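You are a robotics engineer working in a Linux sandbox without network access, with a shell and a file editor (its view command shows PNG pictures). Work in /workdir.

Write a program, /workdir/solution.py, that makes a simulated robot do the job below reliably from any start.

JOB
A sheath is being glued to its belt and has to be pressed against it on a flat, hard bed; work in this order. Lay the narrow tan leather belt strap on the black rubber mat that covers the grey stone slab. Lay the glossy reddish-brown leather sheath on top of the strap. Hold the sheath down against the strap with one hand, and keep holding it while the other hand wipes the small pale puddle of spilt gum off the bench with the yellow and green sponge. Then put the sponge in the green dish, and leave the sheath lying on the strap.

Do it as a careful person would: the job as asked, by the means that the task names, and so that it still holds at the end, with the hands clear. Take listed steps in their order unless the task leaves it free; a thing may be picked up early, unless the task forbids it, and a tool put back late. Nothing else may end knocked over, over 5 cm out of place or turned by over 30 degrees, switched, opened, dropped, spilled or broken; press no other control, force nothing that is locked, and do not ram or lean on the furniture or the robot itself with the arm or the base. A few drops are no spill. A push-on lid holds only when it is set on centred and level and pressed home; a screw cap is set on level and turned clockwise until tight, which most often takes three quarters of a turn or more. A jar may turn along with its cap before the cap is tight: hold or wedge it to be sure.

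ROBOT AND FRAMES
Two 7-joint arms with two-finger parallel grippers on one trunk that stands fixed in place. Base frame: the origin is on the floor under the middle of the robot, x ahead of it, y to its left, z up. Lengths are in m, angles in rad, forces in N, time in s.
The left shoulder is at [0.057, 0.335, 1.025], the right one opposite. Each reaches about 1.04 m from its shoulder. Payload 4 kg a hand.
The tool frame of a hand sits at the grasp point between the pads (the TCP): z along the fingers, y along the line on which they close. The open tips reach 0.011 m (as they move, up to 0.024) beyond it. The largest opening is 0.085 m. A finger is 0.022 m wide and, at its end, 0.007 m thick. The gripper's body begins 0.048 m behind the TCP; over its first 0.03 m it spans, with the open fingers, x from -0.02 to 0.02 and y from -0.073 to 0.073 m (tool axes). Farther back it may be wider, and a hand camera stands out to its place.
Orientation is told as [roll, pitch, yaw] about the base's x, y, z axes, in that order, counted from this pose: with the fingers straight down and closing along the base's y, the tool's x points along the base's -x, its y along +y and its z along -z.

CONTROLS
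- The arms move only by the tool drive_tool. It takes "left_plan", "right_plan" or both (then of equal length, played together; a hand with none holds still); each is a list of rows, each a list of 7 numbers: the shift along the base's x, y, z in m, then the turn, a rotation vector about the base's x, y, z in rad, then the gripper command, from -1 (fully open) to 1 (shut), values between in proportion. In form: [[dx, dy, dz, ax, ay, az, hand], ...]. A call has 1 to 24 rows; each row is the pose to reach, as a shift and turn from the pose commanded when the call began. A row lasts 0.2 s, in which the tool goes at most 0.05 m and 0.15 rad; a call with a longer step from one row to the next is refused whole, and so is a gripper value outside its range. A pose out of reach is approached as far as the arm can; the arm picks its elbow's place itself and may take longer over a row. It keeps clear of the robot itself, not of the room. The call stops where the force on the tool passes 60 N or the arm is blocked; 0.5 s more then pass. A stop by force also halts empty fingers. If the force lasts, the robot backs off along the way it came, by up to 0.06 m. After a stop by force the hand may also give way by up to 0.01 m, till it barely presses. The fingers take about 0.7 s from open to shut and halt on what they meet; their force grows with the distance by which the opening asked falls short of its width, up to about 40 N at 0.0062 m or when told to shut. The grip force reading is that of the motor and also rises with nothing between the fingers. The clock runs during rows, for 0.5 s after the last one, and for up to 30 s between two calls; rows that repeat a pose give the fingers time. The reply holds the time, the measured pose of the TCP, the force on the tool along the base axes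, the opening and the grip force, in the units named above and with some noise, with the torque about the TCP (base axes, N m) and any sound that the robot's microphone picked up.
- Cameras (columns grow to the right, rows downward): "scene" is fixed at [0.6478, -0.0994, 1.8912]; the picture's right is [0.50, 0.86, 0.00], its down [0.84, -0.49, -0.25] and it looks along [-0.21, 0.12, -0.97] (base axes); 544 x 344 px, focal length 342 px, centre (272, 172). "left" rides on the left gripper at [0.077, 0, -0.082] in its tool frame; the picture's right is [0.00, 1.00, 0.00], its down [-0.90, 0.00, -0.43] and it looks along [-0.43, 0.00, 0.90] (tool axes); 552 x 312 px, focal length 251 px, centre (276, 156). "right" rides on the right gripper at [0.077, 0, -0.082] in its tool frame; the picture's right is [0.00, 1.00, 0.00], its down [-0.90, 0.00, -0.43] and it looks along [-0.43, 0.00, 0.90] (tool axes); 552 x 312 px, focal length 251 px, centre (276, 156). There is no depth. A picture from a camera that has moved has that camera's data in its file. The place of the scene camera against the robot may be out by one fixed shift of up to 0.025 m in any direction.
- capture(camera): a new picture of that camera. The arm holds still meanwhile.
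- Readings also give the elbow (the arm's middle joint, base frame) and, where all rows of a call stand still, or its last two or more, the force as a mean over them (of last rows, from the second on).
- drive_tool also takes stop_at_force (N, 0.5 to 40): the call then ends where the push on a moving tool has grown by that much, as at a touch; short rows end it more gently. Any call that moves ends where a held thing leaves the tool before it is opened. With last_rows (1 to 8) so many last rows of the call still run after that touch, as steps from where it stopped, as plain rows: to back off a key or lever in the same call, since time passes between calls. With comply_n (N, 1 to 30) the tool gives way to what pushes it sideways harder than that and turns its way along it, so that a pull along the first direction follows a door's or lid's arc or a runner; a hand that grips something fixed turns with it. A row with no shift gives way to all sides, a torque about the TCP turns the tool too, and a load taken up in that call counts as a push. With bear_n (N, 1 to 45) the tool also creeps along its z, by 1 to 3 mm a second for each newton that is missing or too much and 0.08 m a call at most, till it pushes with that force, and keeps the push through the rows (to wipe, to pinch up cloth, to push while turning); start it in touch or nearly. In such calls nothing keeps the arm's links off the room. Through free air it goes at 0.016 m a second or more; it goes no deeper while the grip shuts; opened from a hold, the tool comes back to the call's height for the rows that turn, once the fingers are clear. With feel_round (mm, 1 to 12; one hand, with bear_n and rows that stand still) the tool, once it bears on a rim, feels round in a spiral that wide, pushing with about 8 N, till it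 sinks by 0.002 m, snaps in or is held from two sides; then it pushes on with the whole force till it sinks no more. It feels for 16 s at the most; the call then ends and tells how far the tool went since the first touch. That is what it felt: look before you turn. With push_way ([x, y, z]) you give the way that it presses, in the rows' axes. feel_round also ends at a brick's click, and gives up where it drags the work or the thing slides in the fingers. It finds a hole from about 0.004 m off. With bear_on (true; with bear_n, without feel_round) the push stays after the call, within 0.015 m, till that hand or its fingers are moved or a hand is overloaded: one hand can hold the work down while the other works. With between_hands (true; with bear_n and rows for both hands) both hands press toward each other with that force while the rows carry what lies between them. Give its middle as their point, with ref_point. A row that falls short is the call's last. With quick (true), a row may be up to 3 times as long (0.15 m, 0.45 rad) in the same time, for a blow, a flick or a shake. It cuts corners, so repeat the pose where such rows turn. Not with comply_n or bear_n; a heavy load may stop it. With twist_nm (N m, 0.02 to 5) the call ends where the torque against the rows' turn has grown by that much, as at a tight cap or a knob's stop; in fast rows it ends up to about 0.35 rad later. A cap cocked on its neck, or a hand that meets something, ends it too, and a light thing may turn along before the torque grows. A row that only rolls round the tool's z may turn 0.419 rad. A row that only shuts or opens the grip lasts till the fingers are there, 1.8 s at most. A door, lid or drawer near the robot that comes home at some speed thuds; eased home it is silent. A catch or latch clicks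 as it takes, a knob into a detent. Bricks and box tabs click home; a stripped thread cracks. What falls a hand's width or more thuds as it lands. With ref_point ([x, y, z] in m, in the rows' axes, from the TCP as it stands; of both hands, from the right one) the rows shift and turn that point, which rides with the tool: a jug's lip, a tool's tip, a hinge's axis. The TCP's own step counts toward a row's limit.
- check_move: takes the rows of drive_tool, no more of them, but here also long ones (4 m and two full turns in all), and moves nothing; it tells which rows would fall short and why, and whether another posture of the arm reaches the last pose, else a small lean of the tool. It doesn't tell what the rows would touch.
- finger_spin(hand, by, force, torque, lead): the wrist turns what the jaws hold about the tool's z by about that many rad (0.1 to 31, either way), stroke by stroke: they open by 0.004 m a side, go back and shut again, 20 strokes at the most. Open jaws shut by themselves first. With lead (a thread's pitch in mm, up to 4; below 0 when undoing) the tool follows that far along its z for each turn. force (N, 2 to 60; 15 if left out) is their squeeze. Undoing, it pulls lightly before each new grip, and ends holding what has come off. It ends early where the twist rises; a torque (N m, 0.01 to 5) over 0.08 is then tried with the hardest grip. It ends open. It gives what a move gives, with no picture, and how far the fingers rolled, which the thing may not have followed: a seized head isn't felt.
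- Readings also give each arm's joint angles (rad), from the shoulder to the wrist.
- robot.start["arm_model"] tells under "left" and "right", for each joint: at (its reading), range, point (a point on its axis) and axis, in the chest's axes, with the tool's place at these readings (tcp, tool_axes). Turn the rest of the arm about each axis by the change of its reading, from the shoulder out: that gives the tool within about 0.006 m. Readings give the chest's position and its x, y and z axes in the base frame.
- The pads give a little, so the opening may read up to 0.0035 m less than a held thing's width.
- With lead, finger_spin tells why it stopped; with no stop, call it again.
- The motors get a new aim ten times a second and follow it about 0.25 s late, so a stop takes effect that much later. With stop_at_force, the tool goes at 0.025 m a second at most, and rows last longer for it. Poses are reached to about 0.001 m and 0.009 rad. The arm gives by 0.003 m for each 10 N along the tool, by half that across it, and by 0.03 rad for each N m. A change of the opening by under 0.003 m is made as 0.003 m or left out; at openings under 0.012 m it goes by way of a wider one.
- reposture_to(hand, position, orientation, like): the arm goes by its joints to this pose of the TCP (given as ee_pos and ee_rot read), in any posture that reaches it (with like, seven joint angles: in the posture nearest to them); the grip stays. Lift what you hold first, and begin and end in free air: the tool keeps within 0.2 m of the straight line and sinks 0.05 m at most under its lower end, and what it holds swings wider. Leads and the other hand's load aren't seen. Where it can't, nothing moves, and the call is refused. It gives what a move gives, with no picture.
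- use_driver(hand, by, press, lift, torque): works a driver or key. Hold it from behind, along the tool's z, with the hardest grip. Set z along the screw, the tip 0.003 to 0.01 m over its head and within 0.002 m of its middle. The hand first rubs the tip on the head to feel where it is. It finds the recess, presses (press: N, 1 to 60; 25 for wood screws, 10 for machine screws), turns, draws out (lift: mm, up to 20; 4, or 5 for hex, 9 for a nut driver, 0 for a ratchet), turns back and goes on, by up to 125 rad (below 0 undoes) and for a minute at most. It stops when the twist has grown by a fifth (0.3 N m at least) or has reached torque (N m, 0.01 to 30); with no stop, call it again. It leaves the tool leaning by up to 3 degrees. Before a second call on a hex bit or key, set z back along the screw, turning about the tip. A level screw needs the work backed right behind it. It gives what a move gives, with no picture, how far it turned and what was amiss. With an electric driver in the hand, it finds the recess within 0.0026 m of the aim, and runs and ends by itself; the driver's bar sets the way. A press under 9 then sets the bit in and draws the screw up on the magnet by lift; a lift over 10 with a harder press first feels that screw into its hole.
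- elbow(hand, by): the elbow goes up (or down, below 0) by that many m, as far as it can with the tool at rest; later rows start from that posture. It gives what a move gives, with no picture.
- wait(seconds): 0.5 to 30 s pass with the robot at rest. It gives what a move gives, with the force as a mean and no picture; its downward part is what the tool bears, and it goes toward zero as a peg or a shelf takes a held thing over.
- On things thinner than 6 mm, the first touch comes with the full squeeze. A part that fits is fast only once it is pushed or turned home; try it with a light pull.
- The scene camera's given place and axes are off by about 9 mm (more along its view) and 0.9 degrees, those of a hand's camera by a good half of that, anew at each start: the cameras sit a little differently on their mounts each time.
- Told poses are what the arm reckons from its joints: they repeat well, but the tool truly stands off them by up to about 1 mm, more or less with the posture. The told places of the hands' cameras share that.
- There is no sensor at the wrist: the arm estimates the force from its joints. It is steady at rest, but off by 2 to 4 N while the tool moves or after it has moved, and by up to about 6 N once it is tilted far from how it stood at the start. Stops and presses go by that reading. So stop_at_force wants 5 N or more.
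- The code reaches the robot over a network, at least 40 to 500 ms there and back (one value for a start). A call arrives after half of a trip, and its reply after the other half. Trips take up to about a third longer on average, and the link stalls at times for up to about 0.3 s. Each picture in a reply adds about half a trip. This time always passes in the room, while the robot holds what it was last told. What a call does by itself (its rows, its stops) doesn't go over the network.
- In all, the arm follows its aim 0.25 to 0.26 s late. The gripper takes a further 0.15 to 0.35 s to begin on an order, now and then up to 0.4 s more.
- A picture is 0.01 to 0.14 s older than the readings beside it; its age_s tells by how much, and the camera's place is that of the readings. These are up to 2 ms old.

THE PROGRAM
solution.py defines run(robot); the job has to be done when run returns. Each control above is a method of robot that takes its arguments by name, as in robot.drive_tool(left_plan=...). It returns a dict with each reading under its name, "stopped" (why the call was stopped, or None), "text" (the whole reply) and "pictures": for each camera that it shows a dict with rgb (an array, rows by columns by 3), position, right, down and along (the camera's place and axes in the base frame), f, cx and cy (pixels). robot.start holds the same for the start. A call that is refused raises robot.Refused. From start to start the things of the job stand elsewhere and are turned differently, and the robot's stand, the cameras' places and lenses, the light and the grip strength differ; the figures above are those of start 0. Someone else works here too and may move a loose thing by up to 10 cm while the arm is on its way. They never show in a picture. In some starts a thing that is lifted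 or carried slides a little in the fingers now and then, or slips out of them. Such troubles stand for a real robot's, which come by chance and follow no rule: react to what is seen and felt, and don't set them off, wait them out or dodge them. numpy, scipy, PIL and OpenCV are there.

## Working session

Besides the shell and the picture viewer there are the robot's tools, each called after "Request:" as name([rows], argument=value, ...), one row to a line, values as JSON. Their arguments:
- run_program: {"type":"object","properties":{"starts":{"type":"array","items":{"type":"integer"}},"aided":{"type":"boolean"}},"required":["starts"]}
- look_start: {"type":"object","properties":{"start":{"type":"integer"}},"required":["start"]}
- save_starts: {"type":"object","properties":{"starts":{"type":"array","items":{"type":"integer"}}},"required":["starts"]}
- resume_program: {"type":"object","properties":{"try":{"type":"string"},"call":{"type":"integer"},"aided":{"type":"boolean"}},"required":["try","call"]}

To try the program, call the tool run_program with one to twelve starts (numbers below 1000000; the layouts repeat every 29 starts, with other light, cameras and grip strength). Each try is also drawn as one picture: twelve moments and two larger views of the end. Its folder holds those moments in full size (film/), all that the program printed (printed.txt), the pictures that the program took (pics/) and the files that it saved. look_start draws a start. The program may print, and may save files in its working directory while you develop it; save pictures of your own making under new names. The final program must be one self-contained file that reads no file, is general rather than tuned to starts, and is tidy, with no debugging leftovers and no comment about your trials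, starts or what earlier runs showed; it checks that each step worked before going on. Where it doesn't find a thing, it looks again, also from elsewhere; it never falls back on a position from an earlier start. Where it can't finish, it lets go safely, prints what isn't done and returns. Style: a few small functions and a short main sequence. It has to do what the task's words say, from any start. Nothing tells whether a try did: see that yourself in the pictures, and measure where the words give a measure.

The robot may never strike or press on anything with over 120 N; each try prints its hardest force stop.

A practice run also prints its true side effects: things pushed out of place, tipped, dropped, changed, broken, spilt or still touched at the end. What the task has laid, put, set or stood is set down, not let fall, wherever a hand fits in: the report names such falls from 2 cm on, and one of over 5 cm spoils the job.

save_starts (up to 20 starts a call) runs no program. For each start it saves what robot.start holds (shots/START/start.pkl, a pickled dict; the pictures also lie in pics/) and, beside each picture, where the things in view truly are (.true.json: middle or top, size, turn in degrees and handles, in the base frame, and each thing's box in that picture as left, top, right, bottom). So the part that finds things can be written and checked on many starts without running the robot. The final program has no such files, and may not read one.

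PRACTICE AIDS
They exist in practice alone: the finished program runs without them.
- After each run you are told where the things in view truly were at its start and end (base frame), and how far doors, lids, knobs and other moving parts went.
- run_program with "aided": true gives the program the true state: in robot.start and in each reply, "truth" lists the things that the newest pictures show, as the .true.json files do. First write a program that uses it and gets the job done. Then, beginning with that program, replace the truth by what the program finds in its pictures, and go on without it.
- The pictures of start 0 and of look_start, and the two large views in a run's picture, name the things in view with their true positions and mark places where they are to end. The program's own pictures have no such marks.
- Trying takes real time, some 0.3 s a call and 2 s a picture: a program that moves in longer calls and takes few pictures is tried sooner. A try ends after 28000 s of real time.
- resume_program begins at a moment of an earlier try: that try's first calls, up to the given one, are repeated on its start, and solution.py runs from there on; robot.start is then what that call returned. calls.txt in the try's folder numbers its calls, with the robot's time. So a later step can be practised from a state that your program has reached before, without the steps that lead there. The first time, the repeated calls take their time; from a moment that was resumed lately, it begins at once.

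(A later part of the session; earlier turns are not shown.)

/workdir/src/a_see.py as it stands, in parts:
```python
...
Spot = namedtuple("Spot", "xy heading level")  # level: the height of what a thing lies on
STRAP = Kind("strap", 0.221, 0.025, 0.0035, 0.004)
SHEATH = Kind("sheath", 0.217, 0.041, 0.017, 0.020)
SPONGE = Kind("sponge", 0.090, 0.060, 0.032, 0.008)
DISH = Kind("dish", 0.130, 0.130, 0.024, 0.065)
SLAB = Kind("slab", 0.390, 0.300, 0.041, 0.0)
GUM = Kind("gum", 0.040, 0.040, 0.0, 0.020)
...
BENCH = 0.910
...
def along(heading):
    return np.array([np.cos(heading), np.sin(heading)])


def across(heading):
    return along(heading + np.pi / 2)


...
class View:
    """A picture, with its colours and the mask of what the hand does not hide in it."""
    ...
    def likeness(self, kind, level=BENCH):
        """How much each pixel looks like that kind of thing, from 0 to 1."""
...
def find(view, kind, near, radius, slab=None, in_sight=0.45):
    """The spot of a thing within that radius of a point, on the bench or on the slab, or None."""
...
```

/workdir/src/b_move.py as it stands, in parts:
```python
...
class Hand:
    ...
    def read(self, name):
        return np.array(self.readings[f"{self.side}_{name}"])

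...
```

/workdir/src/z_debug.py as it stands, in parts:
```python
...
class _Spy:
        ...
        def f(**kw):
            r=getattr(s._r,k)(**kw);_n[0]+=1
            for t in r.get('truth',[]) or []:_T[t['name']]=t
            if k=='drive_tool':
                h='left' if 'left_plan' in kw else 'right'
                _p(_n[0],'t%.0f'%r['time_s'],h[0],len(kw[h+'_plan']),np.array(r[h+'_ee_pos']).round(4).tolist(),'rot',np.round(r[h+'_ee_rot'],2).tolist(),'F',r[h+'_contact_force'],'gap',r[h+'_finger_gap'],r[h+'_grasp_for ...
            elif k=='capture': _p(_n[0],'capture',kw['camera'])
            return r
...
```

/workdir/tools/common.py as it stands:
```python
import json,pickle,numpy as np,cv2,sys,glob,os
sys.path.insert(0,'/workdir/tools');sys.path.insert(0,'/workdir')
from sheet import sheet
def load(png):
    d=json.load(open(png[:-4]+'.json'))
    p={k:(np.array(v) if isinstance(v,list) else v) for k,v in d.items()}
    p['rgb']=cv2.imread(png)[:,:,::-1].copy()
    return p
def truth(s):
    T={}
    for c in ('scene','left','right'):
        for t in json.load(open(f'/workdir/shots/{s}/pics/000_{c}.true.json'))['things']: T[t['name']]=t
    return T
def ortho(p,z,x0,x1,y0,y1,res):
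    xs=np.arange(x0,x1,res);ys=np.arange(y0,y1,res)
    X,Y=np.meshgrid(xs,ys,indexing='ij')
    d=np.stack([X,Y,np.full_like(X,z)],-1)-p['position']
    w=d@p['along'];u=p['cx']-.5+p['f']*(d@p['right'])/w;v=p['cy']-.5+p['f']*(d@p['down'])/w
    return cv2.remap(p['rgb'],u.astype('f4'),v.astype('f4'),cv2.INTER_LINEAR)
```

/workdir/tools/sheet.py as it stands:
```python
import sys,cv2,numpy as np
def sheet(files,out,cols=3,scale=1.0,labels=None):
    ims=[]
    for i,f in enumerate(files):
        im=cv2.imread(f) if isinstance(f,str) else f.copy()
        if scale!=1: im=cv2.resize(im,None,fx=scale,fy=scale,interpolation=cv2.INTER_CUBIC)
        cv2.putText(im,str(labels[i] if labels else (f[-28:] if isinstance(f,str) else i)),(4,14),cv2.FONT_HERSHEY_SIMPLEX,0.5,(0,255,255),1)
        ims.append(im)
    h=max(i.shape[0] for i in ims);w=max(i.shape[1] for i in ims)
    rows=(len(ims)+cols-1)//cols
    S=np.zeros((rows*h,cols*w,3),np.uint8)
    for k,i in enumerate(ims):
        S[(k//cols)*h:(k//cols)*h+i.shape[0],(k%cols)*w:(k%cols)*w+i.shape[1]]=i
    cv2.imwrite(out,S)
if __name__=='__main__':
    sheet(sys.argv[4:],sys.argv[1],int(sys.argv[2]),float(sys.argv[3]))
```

View /workdir/view/a.png

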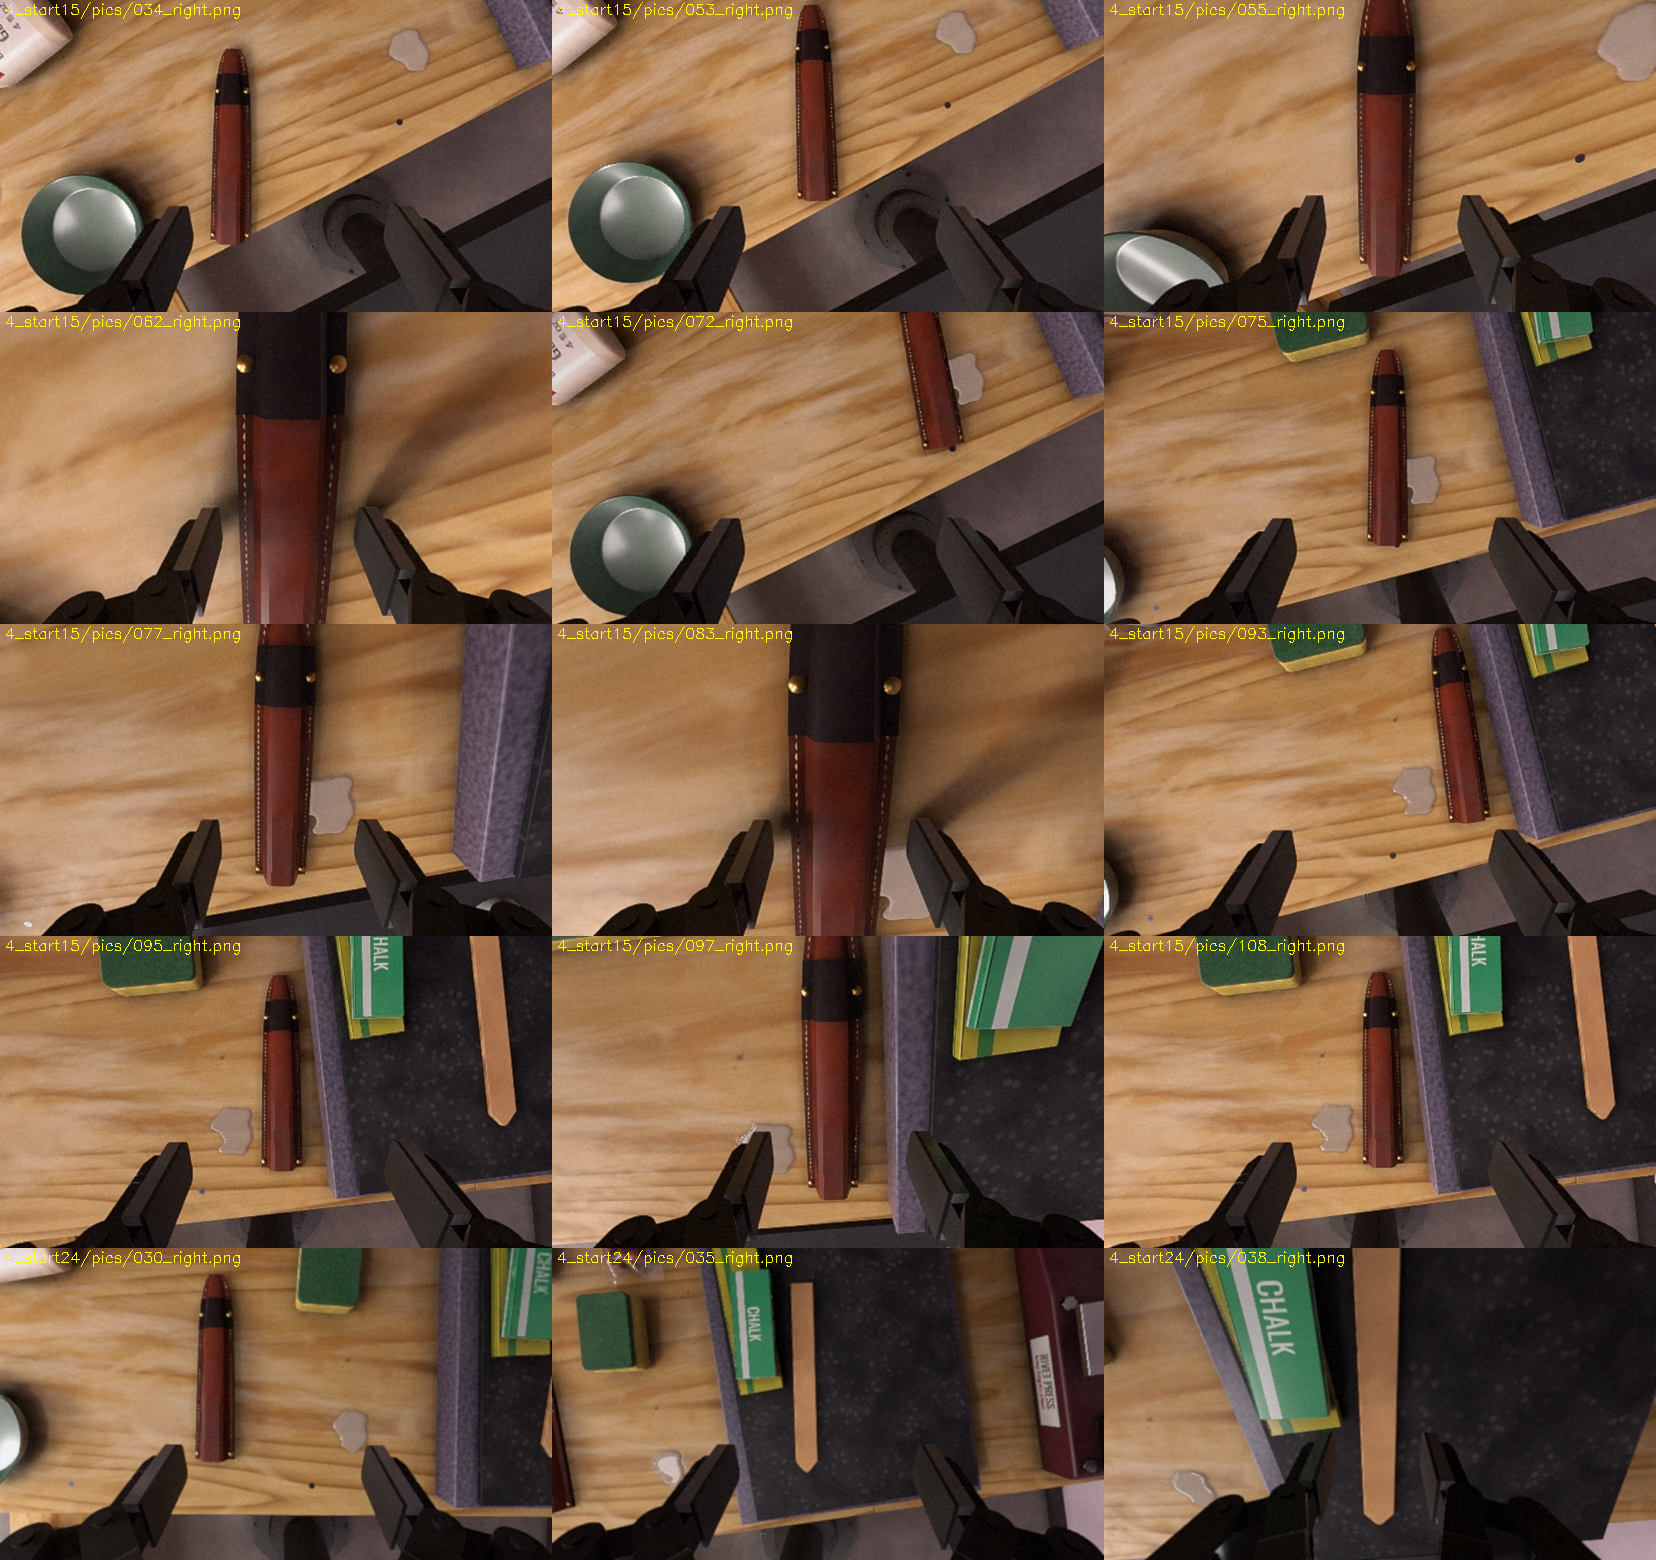

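```bash
cd /workdir && cat > tools/rg.py <<'E'
"""offline regression on dumped find calls"""
import sys;sys.path.insert(0,'/workdir/tools')
from common import *
exec(open('/workdir/src/a_see.py').read())
np.set_printoptions(precision=3,suppress=True)
K={k.name:k for k in (STRAP,SHEATH,SPONGE,DISH,SLAB,GUM)}
_fit=best_fit;fits=[]
def best_fit(*a):
    r=_fit(*a);fits.append(r);return r
def redo(f):
    d=pickle.load(open(f,'rb'));v=View(*d['args']);k=K[d['kind']];fits.clear()
    s=find(v,k,d['near'],d['radius'],d['slab'] and Spot(*d['slab']),d['in_sight']);t=d['truth'];e=None
    if t and s:
        if 'yaw' in t:h=np.radians(t['yaw'])
        else:
            q=np.array(t['corners']);x=max(q[1]-q[0],q[2]-q[1],key=lambda v:np.hypot(*v[:2]));h=np.arctan2(x[1],x[0])
        if k is DISH:h=0
        x=(s.xy-t['centre'][:2])*1000;e=(x@along(s.heading),x@across(s.heading),(np.degrees(s.heading-h)+90)%180-90)
    a,b,_=max(fits[1::2],key=lambda f:f[0])
    return d,v,k,s,e,a/max(b,.01),b
def line(f):
    d,v,k,s,e,q,b=redo(f)
    return '%-42s %s q%.2f/%.2f %s'%(f[5:],'scene' if v.red.shape[0]==344 else 'hand ',q,b,'NONE' if s is None else ('%6.1f %6.1f %5.1f'%e if e else 'found'))
def draw(f):
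    d,v,k,s,e,q,b=redo(f);p=v.picture
    a=p['rgb'][:,:,::-1].copy();m=np.uint8(np.dstack([v.seen*.3,v.wood*v.seen*.5,v.likeness(k,s.level if s else BENCH)*v.seen])*255).copy()
    if s:
        P=np.array([[*(s.xy+along(s.heading)*i*k.length/2+across(s.heading)*j*k.width/2),s.level+k.height*(0.6 if k in(SHEATH,SLAB) else 1)] for i,j in((1,1),(1,-1),(-1,-1),(-1,1))])-v.eye
        uv=np.c_[P@p['right'],P@p['down']]/(P@p['along'])[:,None]*p['f']+[p['cx'],p['cy']]
        for im in (a,m): cv2.polylines(im,[np.int32(uv)],True,(255,255,0),1)
    return [a,m]
if __name__=='__main__':
    if sys.argv[1]=='draw':
        fs=sys.argv[2:];sheet(sum([draw(f) for f in fs],[]),'view/a.png',4,0.8,sum([[f[5:],''] for f in fs],[]))
    else:
        from multiprocessing import Pool
        with Pool(4) as P:
            for l in P.map(line,sys.argv[1:]):print(l)
E
nproc; python3 tools/rg.py runs/014_*/find*slab.pkl; python3 tools/rg.py runs/014_*/find*dish.pkl | grep hand; ls runs/014_start19/*.pkl | tail -12
```

```text
2
014_start14/find_003_slab.pkl              scene q0.60/1.00   13.0  -26.0   0.0
014_start14/find_006_slab.pkl              hand  q0.48/0.96   15.4  -23.7  -1.0
014_start15/find_003_slab.pkl              scene q0.61/1.00   14.9  -10.1   0.5
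014_start15/find_006_slab.pkl              hand  q0.63/0.95    3.0   -0.0   0.5
014_start16/find_003_slab.pkl              scene q0.37/1.00    7.9 -102.0  -0.5
014_start16/find_006_slab.pkl              hand  q0.52/0.92    9.6  -11.2  -4.0
014_start16/find_008_slab.pkl              hand  q0.62/0.95    2.9    6.1   0.5
014_start19/find_003_slab.pkl              scene q0.74/1.00  -11.0    4.1   0.5
014_start19/find_006_slab.pkl              hand  q0.68/0.95    3.0    2.0   0.5
014_start21/find_003_slab.pkl              scene q0.64/1.00   -9.0    1.9  -1.0
014_start21/find_006_slab.pkl              hand  q0.73/0.96    3.0    0.0   0.5
014_start24/find_003_slab.pkl              scene q0.37/1.00  -12.1  -36.3  -1.5
014_start24/find_006_slab.pkl              hand  q0.73/0.93    3.0   -2.0   0.0
014_start3/find_003_slab.pkl               scene q0.63/0.84    5.0    6.0   0.0
014_start3/find_006_slab.pkl               hand  q0.69/0.95    3.0    0.0   0.0
014_start9/find_003_slab.pkl               scene q0.59/1.00   -6.8  -22.1  -0.5
014_start9/find_006_slab.pkl               hand  q0.67/0.95    1.1    4.0   0.5
014_start14/find_066_dish.pkl              hand  q0.89/1.00    1.0    1.0   0.0
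014_start14/find_091_dish.pkl              hand  q0.60/0.54    1.0   -1.0   0.0
014_start14/find_100_dish.pkl              hand  q0.62/1.00    0.0    2.0   0.0
014_start16/find_084_dish.pkl              hand  q0.86/1.00    4.0   -1.0   0.0
014_start16/find_109_dish.pkl              hand  q0.60/0.56    3.0   -2.0   0.0
014_start16/find_117_dish.pkl              hand  q0.61/1.00    4.0    0.0   0.0
014_start19/find_068_dish.pkl              hand  q0.75/1.00   -1.0   -1.0   0.0
014_start19/find_093_dish.pkl              hand  q0.52/0.53    2.0  -13.0   0.0
014_start19/find_095_dish.pkl              hand  q0.51/0.63    1.0  -13.0   0.0
014_start19/find_104_dish.pkl              hand  q0.48/1.00    1.0   -1.0   0.0
014_start21/find_050_dish.pkl              hand  q0.86/1.00    1.0    0.0   0.0
014_start21/find_074_dish.pkl              hand  q0.60/0.53    1.0   -3.0   0.0
014_start21/find_083_dish.pkl              hand  q0.57/1.00    1.0    1.0   0.0
014_start3/find_050_dish.pkl               hand  q0.88/1.00    2.0    2.0   0.0
014_start3/find_074_dish.pkl               hand  q0.56/0.56    2.0    1.0   0.0
014_start3/find_082_dish.pkl               hand  q0.53/1.00    2.0    1.0   0.0
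014_start9/find_050_dish.pkl               hand  q0.77/1.00    1.0   -2.0   0.0
014_start9/find_075_dish.pkl               hand  q0.51/0.56    0.0   -5.0   0.0
014_start9/find_083_dish.pkl               hand  q0.52/1.00    0.0   -1.0   0.0
runs/014_start19/find_068_dish.pkl
runs/014_start19/find_069_gum.pkl
runs/014_start19/find_071_gum.pkl
runs/014_start19/find_072_sponge.pkl
runs/014_start19/find_074_sponge.pkl
runs/014_start19/find_076_sponge.pkl
runs/014_start19/find_079_sponge.pkl
runs/014_start19/find_093_dish.pkl
runs/014_start19/find_095_dish.pkl
runs/014_start19/find_104_dish.pkl
runs/014_start19/find_104_sponge.pkl
runs/014_start19/find_107_sheath.pkl
```

```bash
cd /workdir && ls && cat build.sh && cat src/a_see.py
```

```text
build.sh
pics
runs
shots
solution.py
src
start0
tools
view
#!/bin/bash
cd /workdir; cat src/a_see.py src/b_move.py src/c_job.py > solution.py
[ "$1" = final ] || cat src/z_debug.py "${@:2}" >> solution.py
python3 -c "import ast;ast.parse(open('solution.py').read())"; wc -l solution.py
"""Lay the strap on the mat and the sheath on the strap, hold the sheath down with the right
hand while the left one wipes up the gum, and put the sponge in the dish.

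A pose is [x, y, z, heading, lean, roll]. The heading is the way to the hand's camera; the
lean tips the fingers forward along the heading, the roll to its left.
"""
from collections import namedtuple
from itertools import product

import cv2
import numpy as np
from scipy.spatial.transform import Rotation

Kind = namedtuple("Kind", "name length width height corner")
Spot = namedtuple("Spot", "xy heading level")  # level: the height of what a thing lies on

STRAP = Kind("strap", 0.221, 0.025, 0.0035, 0.004)
SHEATH = Kind("sheath", 0.217, 0.041, 0.017, 0.020)
SPONGE = Kind("sponge", 0.090, 0.060, 0.032, 0.008)
DISH = Kind("dish", 0.130, 0.130, 0.024, 0.065)
SLAB = Kind("slab", 0.390, 0.300, 0.041, 0.0)
GUM = Kind("gum", 0.040, 0.040, 0.0, 0.020)

# Openings: to come down with, to ask for, and as read when held; the tips' height; the largest tilts.
Grip = namedtuple("Grip", "open shut held clearance lean roll")
GRIPS = {STRAP: Grip(0.044, 0.0, 0.025, 0.0, 0.35, 0.0),
         SHEATH: Grip(0.062, 0.0, 0.043, 0.0, 0.45, 0.0),
         SPONGE: Grip(0.080, 0.040, 0.039, 0.010, 0.6, 0.35)}

HOLD_FORCE = 15
WIPE_FORCE = 6
ARM_SPAN = 0.72  # from shoulder to wrist, with a little to spare
CARRY = 1.012  # the TCP's height at which a flat load clears all that lies on the mat
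BENCH = 0.910
BED = BENCH + SLAB.height
FRONT = 0.40  # things on the bench lie farther ahead than this
WIDE = 0.085  # the largest opening
CAMERA_PLACE = np.array([0.077, 0, -0.082])  # of a hand's camera, in the tool frame
CAMERA_AXES = np.array([[0, 1, 0], [-0.903, 0, -0.43], [-0.43, 0, 0.903]])


def along(heading):
    return np.array([np.cos(heading), np.sin(heading)])


def across(heading):
    return along(heading + np.pi / 2)


def ramp(value, zero, one):
    return np.clip((value - zero) / (one - zero), 0, 1)


def box(*spans):
    return np.array(list(product(*spans)))


def tip_reach(gap):
    """How far the finger tips stand out beyond the TCP at this opening."""
    return np.sqrt(0.057**2 - (gap / 2 - 0.006) ** 2) - 0.033


# ---------------------------------------------------------------- seeing

def colours(picture):
    """Log red/green, log green/blue and log brightness of each pixel."""
    log = np.log(cv2.GaussianBlur(np.float32(picture["rgb"]), (0, 0), 1.0) + 6)
    return np.dstack([log[..., 0] - log[..., 1], log[..., 1] - log[..., 2], log.mean(2)])


def wood_colour(picture):
    """The colour of the bench in this camera; all other colours are told against it."""
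    pixels = colours(picture).reshape(-1, 3)
    warm = pixels[(abs(pixels[:, 0] - 0.35) < 0.25) & (abs(pixels[:, 1] - 0.5) < 0.32)]
    return np.median(warm[warm[:, 2] >= np.percentile(warm[:, 2], 35)], axis=0)


def hand_pixels(picture, points, mount):
    """Where points in the tool frame show in the camera of that hand, shifted by mount."""
    d = (points - CAMERA_PLACE) @ CAMERA_AXES.T - mount
    return d[..., :2] / d[..., 2:] * picture["f"] + [picture["cx"] - 0.5, picture["cy"] - 0.5]


def hand_mask(picture, mount, gap, load=()):
    """The pixels that the fingers hide, and a load given by its corners in the tool frame."""
    y, tip = gap / 2, tip_reach(gap)
    finger = [box((-0.011, 0.011), (y, y + 0.007), (tip - 0.04, tip)),
              box((-0.011, 0.011), (y, y + 0.016), (tip - 0.05, tip - 0.014)),
              box((-0.02, 0.016), (y, 0.05 + y / 2), (-0.06, tip - 0.046))]
    mask = np.zeros(picture["rgb"].shape[:2], np.uint8)
    for corners, side in product([*finger, *load], (-1, 1)):
        pixels = hand_pixels(picture, corners * [1, side, 1], mount)
        cv2.fillConvexPoly(mask, cv2.convexHull(np.int32(pixels)), 1)
    return cv2.dilate(mask, np.ones((9, 9)))


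def fit_mount(picture, gap):
    """The shift of a hand's camera that puts the pads' edges where they show against the wood.

    Gives the contrast along these edges and the shift, in the camera's axes."""
    y, tip = gap / 2, tip_reach(gap)
    corners = np.array([[0.011, y + 0.007, tip - 0.01], [0.011, y + 0.007, tip], [0.011, y, tip],
                        [-0.011, y, tip], [-0.011, y, tip - 0.032]])
    edges = np.linspace(corners[:-1], corners[1:], 9)[1:-1]
    outward = 0.001 * np.array([[0, 1, 0], [0.8, 0, 1], [0, -0.5, 1], [-1, -0.7, 0]])
    rgb = cv2.GaussianBlur(np.float32(picture["rgb"]), (0, 0), 1.0)
    warm = rgb[..., 0] - rgb[..., 2]
    warm = ramp(warm, 0, np.percentile(warm, 75) + 10)
    best = np.zeros(3)
    for step, count in ((0.0015, 10), (0.0003, 6)):
        mounts = best + step * box(*[range(-count, count + 1)] * 3)
        contrast = -400 * (mounts**2).sum(1)
        for side, way in product((-1, 1), repeat=2):
            points = (edges + way * outward).reshape(-1, 3) * [1, side, 1]
            pixels = np.float32(hand_pixels(picture, points, mounts[:, None]))
            contrast += way * cv2.remap(warm, pixels, None, cv2.INTER_LINEAR, borderMode=cv2.BORDER_REPLICATE).mean(1) / 2
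        best = mounts[contrast.argmax()]
    return contrast.max(), best


class View:
    """A picture, with its colours and the mask of what the hand does not hide in it."""

    def __init__(self, picture, wood, mount=np.zeros(3), hidden=None):
        self.picture = picture
        self.eye = picture["position"] + mount @ np.array([picture[k] for k in ("right", "down", "along")])
        self.red, self.yellow, self.light = np.moveaxis(colours(picture) - wood, 2, 0)
        self.seen = np.ones_like(self.red) if hidden is None else np.float32(hidden == 0)
        self.wood = ramp(abs(self.red - 0.02), 0.2, 0.15) * ramp(abs(self.yellow - 0.03), 0.3, 0.22) * ramp(self.light, -1.0, -0.8)

    def against_wood(self, value):
        """A colour value less its mean on the wood round about, which follows light and shade."""
        sigma = 0.04 * self.picture["f"] / (self.eye[2] - BENCH)
        weight = self.wood * self.seen
        mean = cv2.GaussianBlur(value * weight, (0, 0), sigma) / (cv2.GaussianBlur(weight, (0, 0), sigma) + 1e-3)
        return value - mean

    def likeness(self, kind, level=BENCH):
        """How much each pixel looks like that kind of thing, from 0 to 1."""
        red, yellow, light = self.red, self.yellow, self.light
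        if kind is STRAP:
            pink = ramp(self.against_wood(red - 0.37 * yellow + 0.12 * light), 0.015, 0.045)
            return self.wood * ramp(red, -0.09, -0.05) * (pink if level == BENCH else 1)
        if kind is SHEATH:
            return ramp(red - 0.4 * yellow, 0.17, 0.3) * ramp(red, -0.02, 0.1)
        if kind is SPONGE:
            return ramp(red, -0.28, -0.42) * ramp(yellow - red, 0.3, 0.48)
        if kind is DISH:
            return np.maximum(ramp(red, -0.22, -0.36), 0.5 * ramp(red, -0.12, -0.2) * ramp(light, -0.3, 0))
        if kind is SLAB:
            return ramp(yellow, -0.25, -0.35) * ramp(light, 0.1, -0.1)
        pale = self.against_wood(yellow)
        return ramp(pale, -0.11, -0.2) * ramp(light, -0.7, -0.45) * ramp(red, -0.33, -0.25)

    def plan(self, image, centre, heading, z, half, step):
        """The image as seen from straight above on the level z: columns run along the heading."""
        p = self.picture
        lens = np.array([p["f"] * p["right"] + (p["cx"] - 0.5) * p["along"],
                         p["f"] * p["down"] + (p["cy"] - 0.5) * p["along"], p["along"]])
        u, v = along(heading) * step, across(heading) * step
        grid = np.array([[*u, 0], [*v, 0], np.array([*(centre - half * (u + v)), z]) - self.eye]).T
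        return cv2.warpPerspective(np.float32(image), lens @ grid, (2 * half + 1,) * 2,
                                   flags=cv2.INTER_LINEAR | cv2.WARP_INVERSE_MAP)


def outline(kind, step, margin=0.0):
    """A thing's footprint, grown by a margin, as a mask."""
    x, y = (np.arange(-(n := int((size / 2 + 0.02) / step)), n + 1) * step for size in kind[1:3])
    dx = abs(x)[None, :] - kind.length / 2 + kind.corner
    dy = abs(y)[:, None] - kind.width / 2 + kind.corner
    distance = np.hypot(dx.clip(0), dy.clip(0)) + np.maximum(dx, dy).clip(None, 0) - kind.corner
    return np.float32(ramp(distance - margin, step / 2, -step / 2))


def mean_over(image, mask):
    return cv2.filter2D(image, -1, mask / mask.sum(), borderType=cv2.BORDER_CONSTANT)


def best_fit(view, images, kind, near, radius, headings, step):
    """Slide a thing's outline over the view: it should be filled with its colour, its surround not.

    Gives the best fit's score, the share of it that is in sight, and its spot."""
    inside, around = outline(kind, step), outline(kind, step, 0.016) - outline(kind, step, 0.005)
    half = int((radius + kind.length / 2 + 0.02) / step)
    u, v = np.meshgrid(*[np.arange(-half, half + 1) * step] * 2)
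    z = near.level + kind.height * (0.6 if kind in (SHEATH, SLAB) else 1)
    fits = []
    for heading in headings:
        has, seen = (view.plan(image, near.xy, heading, z, half, step) for image in images)
        share = mean_over(seen, inside)
        score = 2 * mean_over(has, inside) - share - (1 if kind is SLAB else 2) * mean_over(has, around)
        xy = near.xy + u[..., None] * along(heading) + v[..., None] * across(heading)
        allowed = (np.hypot(u, v) <= radius) & (xy[..., 0] > FRONT)
        best = np.unravel_index(np.where(allowed, score - min(0.15 / radius, 1.2) * np.hypot(u, v), -9).argmax(), u.shape)
        fits.append((score[best], share[best], Spot(xy[best], heading, near.level)))
    return max(fits, key=lambda fit: fit[0])


def find(view, kind, near, radius, slab=None, in_sight=0.45):
    """The spot of a thing within that radius of a point, on the bench or on the slab, or None."""
    best, found, turned = 0, None, kind.length > kind.width
    for level in (BENCH, BED) if slab and kind in GRIPS else (BENCH,):
        like = view.likeness(kind, level)
        telling = np.maximum(like, view.wood) if kind is SHEATH else 1  # its band and gloss tell nothing
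        images = like * view.seen, telling * view.seen
        headings = np.radians(np.arange(-90, 90, 5)) if turned else [0.0]
        *_, rough = best_fit(view, images, kind, Spot(near, 0, level), radius, headings, 0.004)
        headings = rough.heading + np.radians(np.arange(-4, 4.1, 0.5)) if turned else [0.0]
        score, share, spot = best_fit(view, images, kind, rough, 0.015, headings, 0.002 if kind is SLAB else 0.001)
        inset = slab_inset(slab, spot.xy) if slab and kind is not SLAB else -1
        if share > in_sight and score > max(0.3 * share, best) and (inset > -0.02 if level == BED else inset < 0.02):
            best, found = score, spot
    return found


def slab_inset(slab, xy):
    """How far a point lies inside the slab's edge."""
    return min(SLAB.length / 2 - abs((xy - slab.xy) @ along(slab.heading)),
               SLAB.width / 2 - abs((xy - slab.xy) @ across(slab.heading)))


def same_place(a, b, lengthwise, sideways, turn):
    shift = a.xy - b.xy
    return (abs(shift @ along(b.heading)) < lengthwise and abs(shift @ across(b.heading)) < sideways
            and abs(np.sin(a.heading - b.heading)) < turn)


def in_line(seen, laid):
    """A seen spot, set on the line along which the hand has laid the thing if the two agree.

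    The fingers centre what they lay, which tells its line better than a camera does."""
    if not same_place(seen, laid, 0.05, 0.007, 0.05):
        return seen
    return laid._replace(xy=laid.xy + along(laid.heading) * ((seen.xy - laid.xy) @ along(laid.heading)))


def clear_spot(view, bare, wish, width):
    """The spot nearest to the wished one where a strip of that width has only bare pixels under it."""
    half, step = 80, 0.004
    u, v = np.meshgrid(*[np.arange(-half, half + 1) * step] * 2)
    strip = np.ones((int(width / step) | 1, int((STRAP.length + 0.04) / step) | 1), np.float32)
    share = mean_over(view.plan(bare * view.seen, wish.xy, wish.heading, wish.level, half, step), strip)
    best = (share - 0.3 * np.hypot(u, v)).argmax()
    return wish._replace(xy=wish.xy + u.flat[best] * along(wish.heading) + v.flat[best] * across(wish.heading))
```

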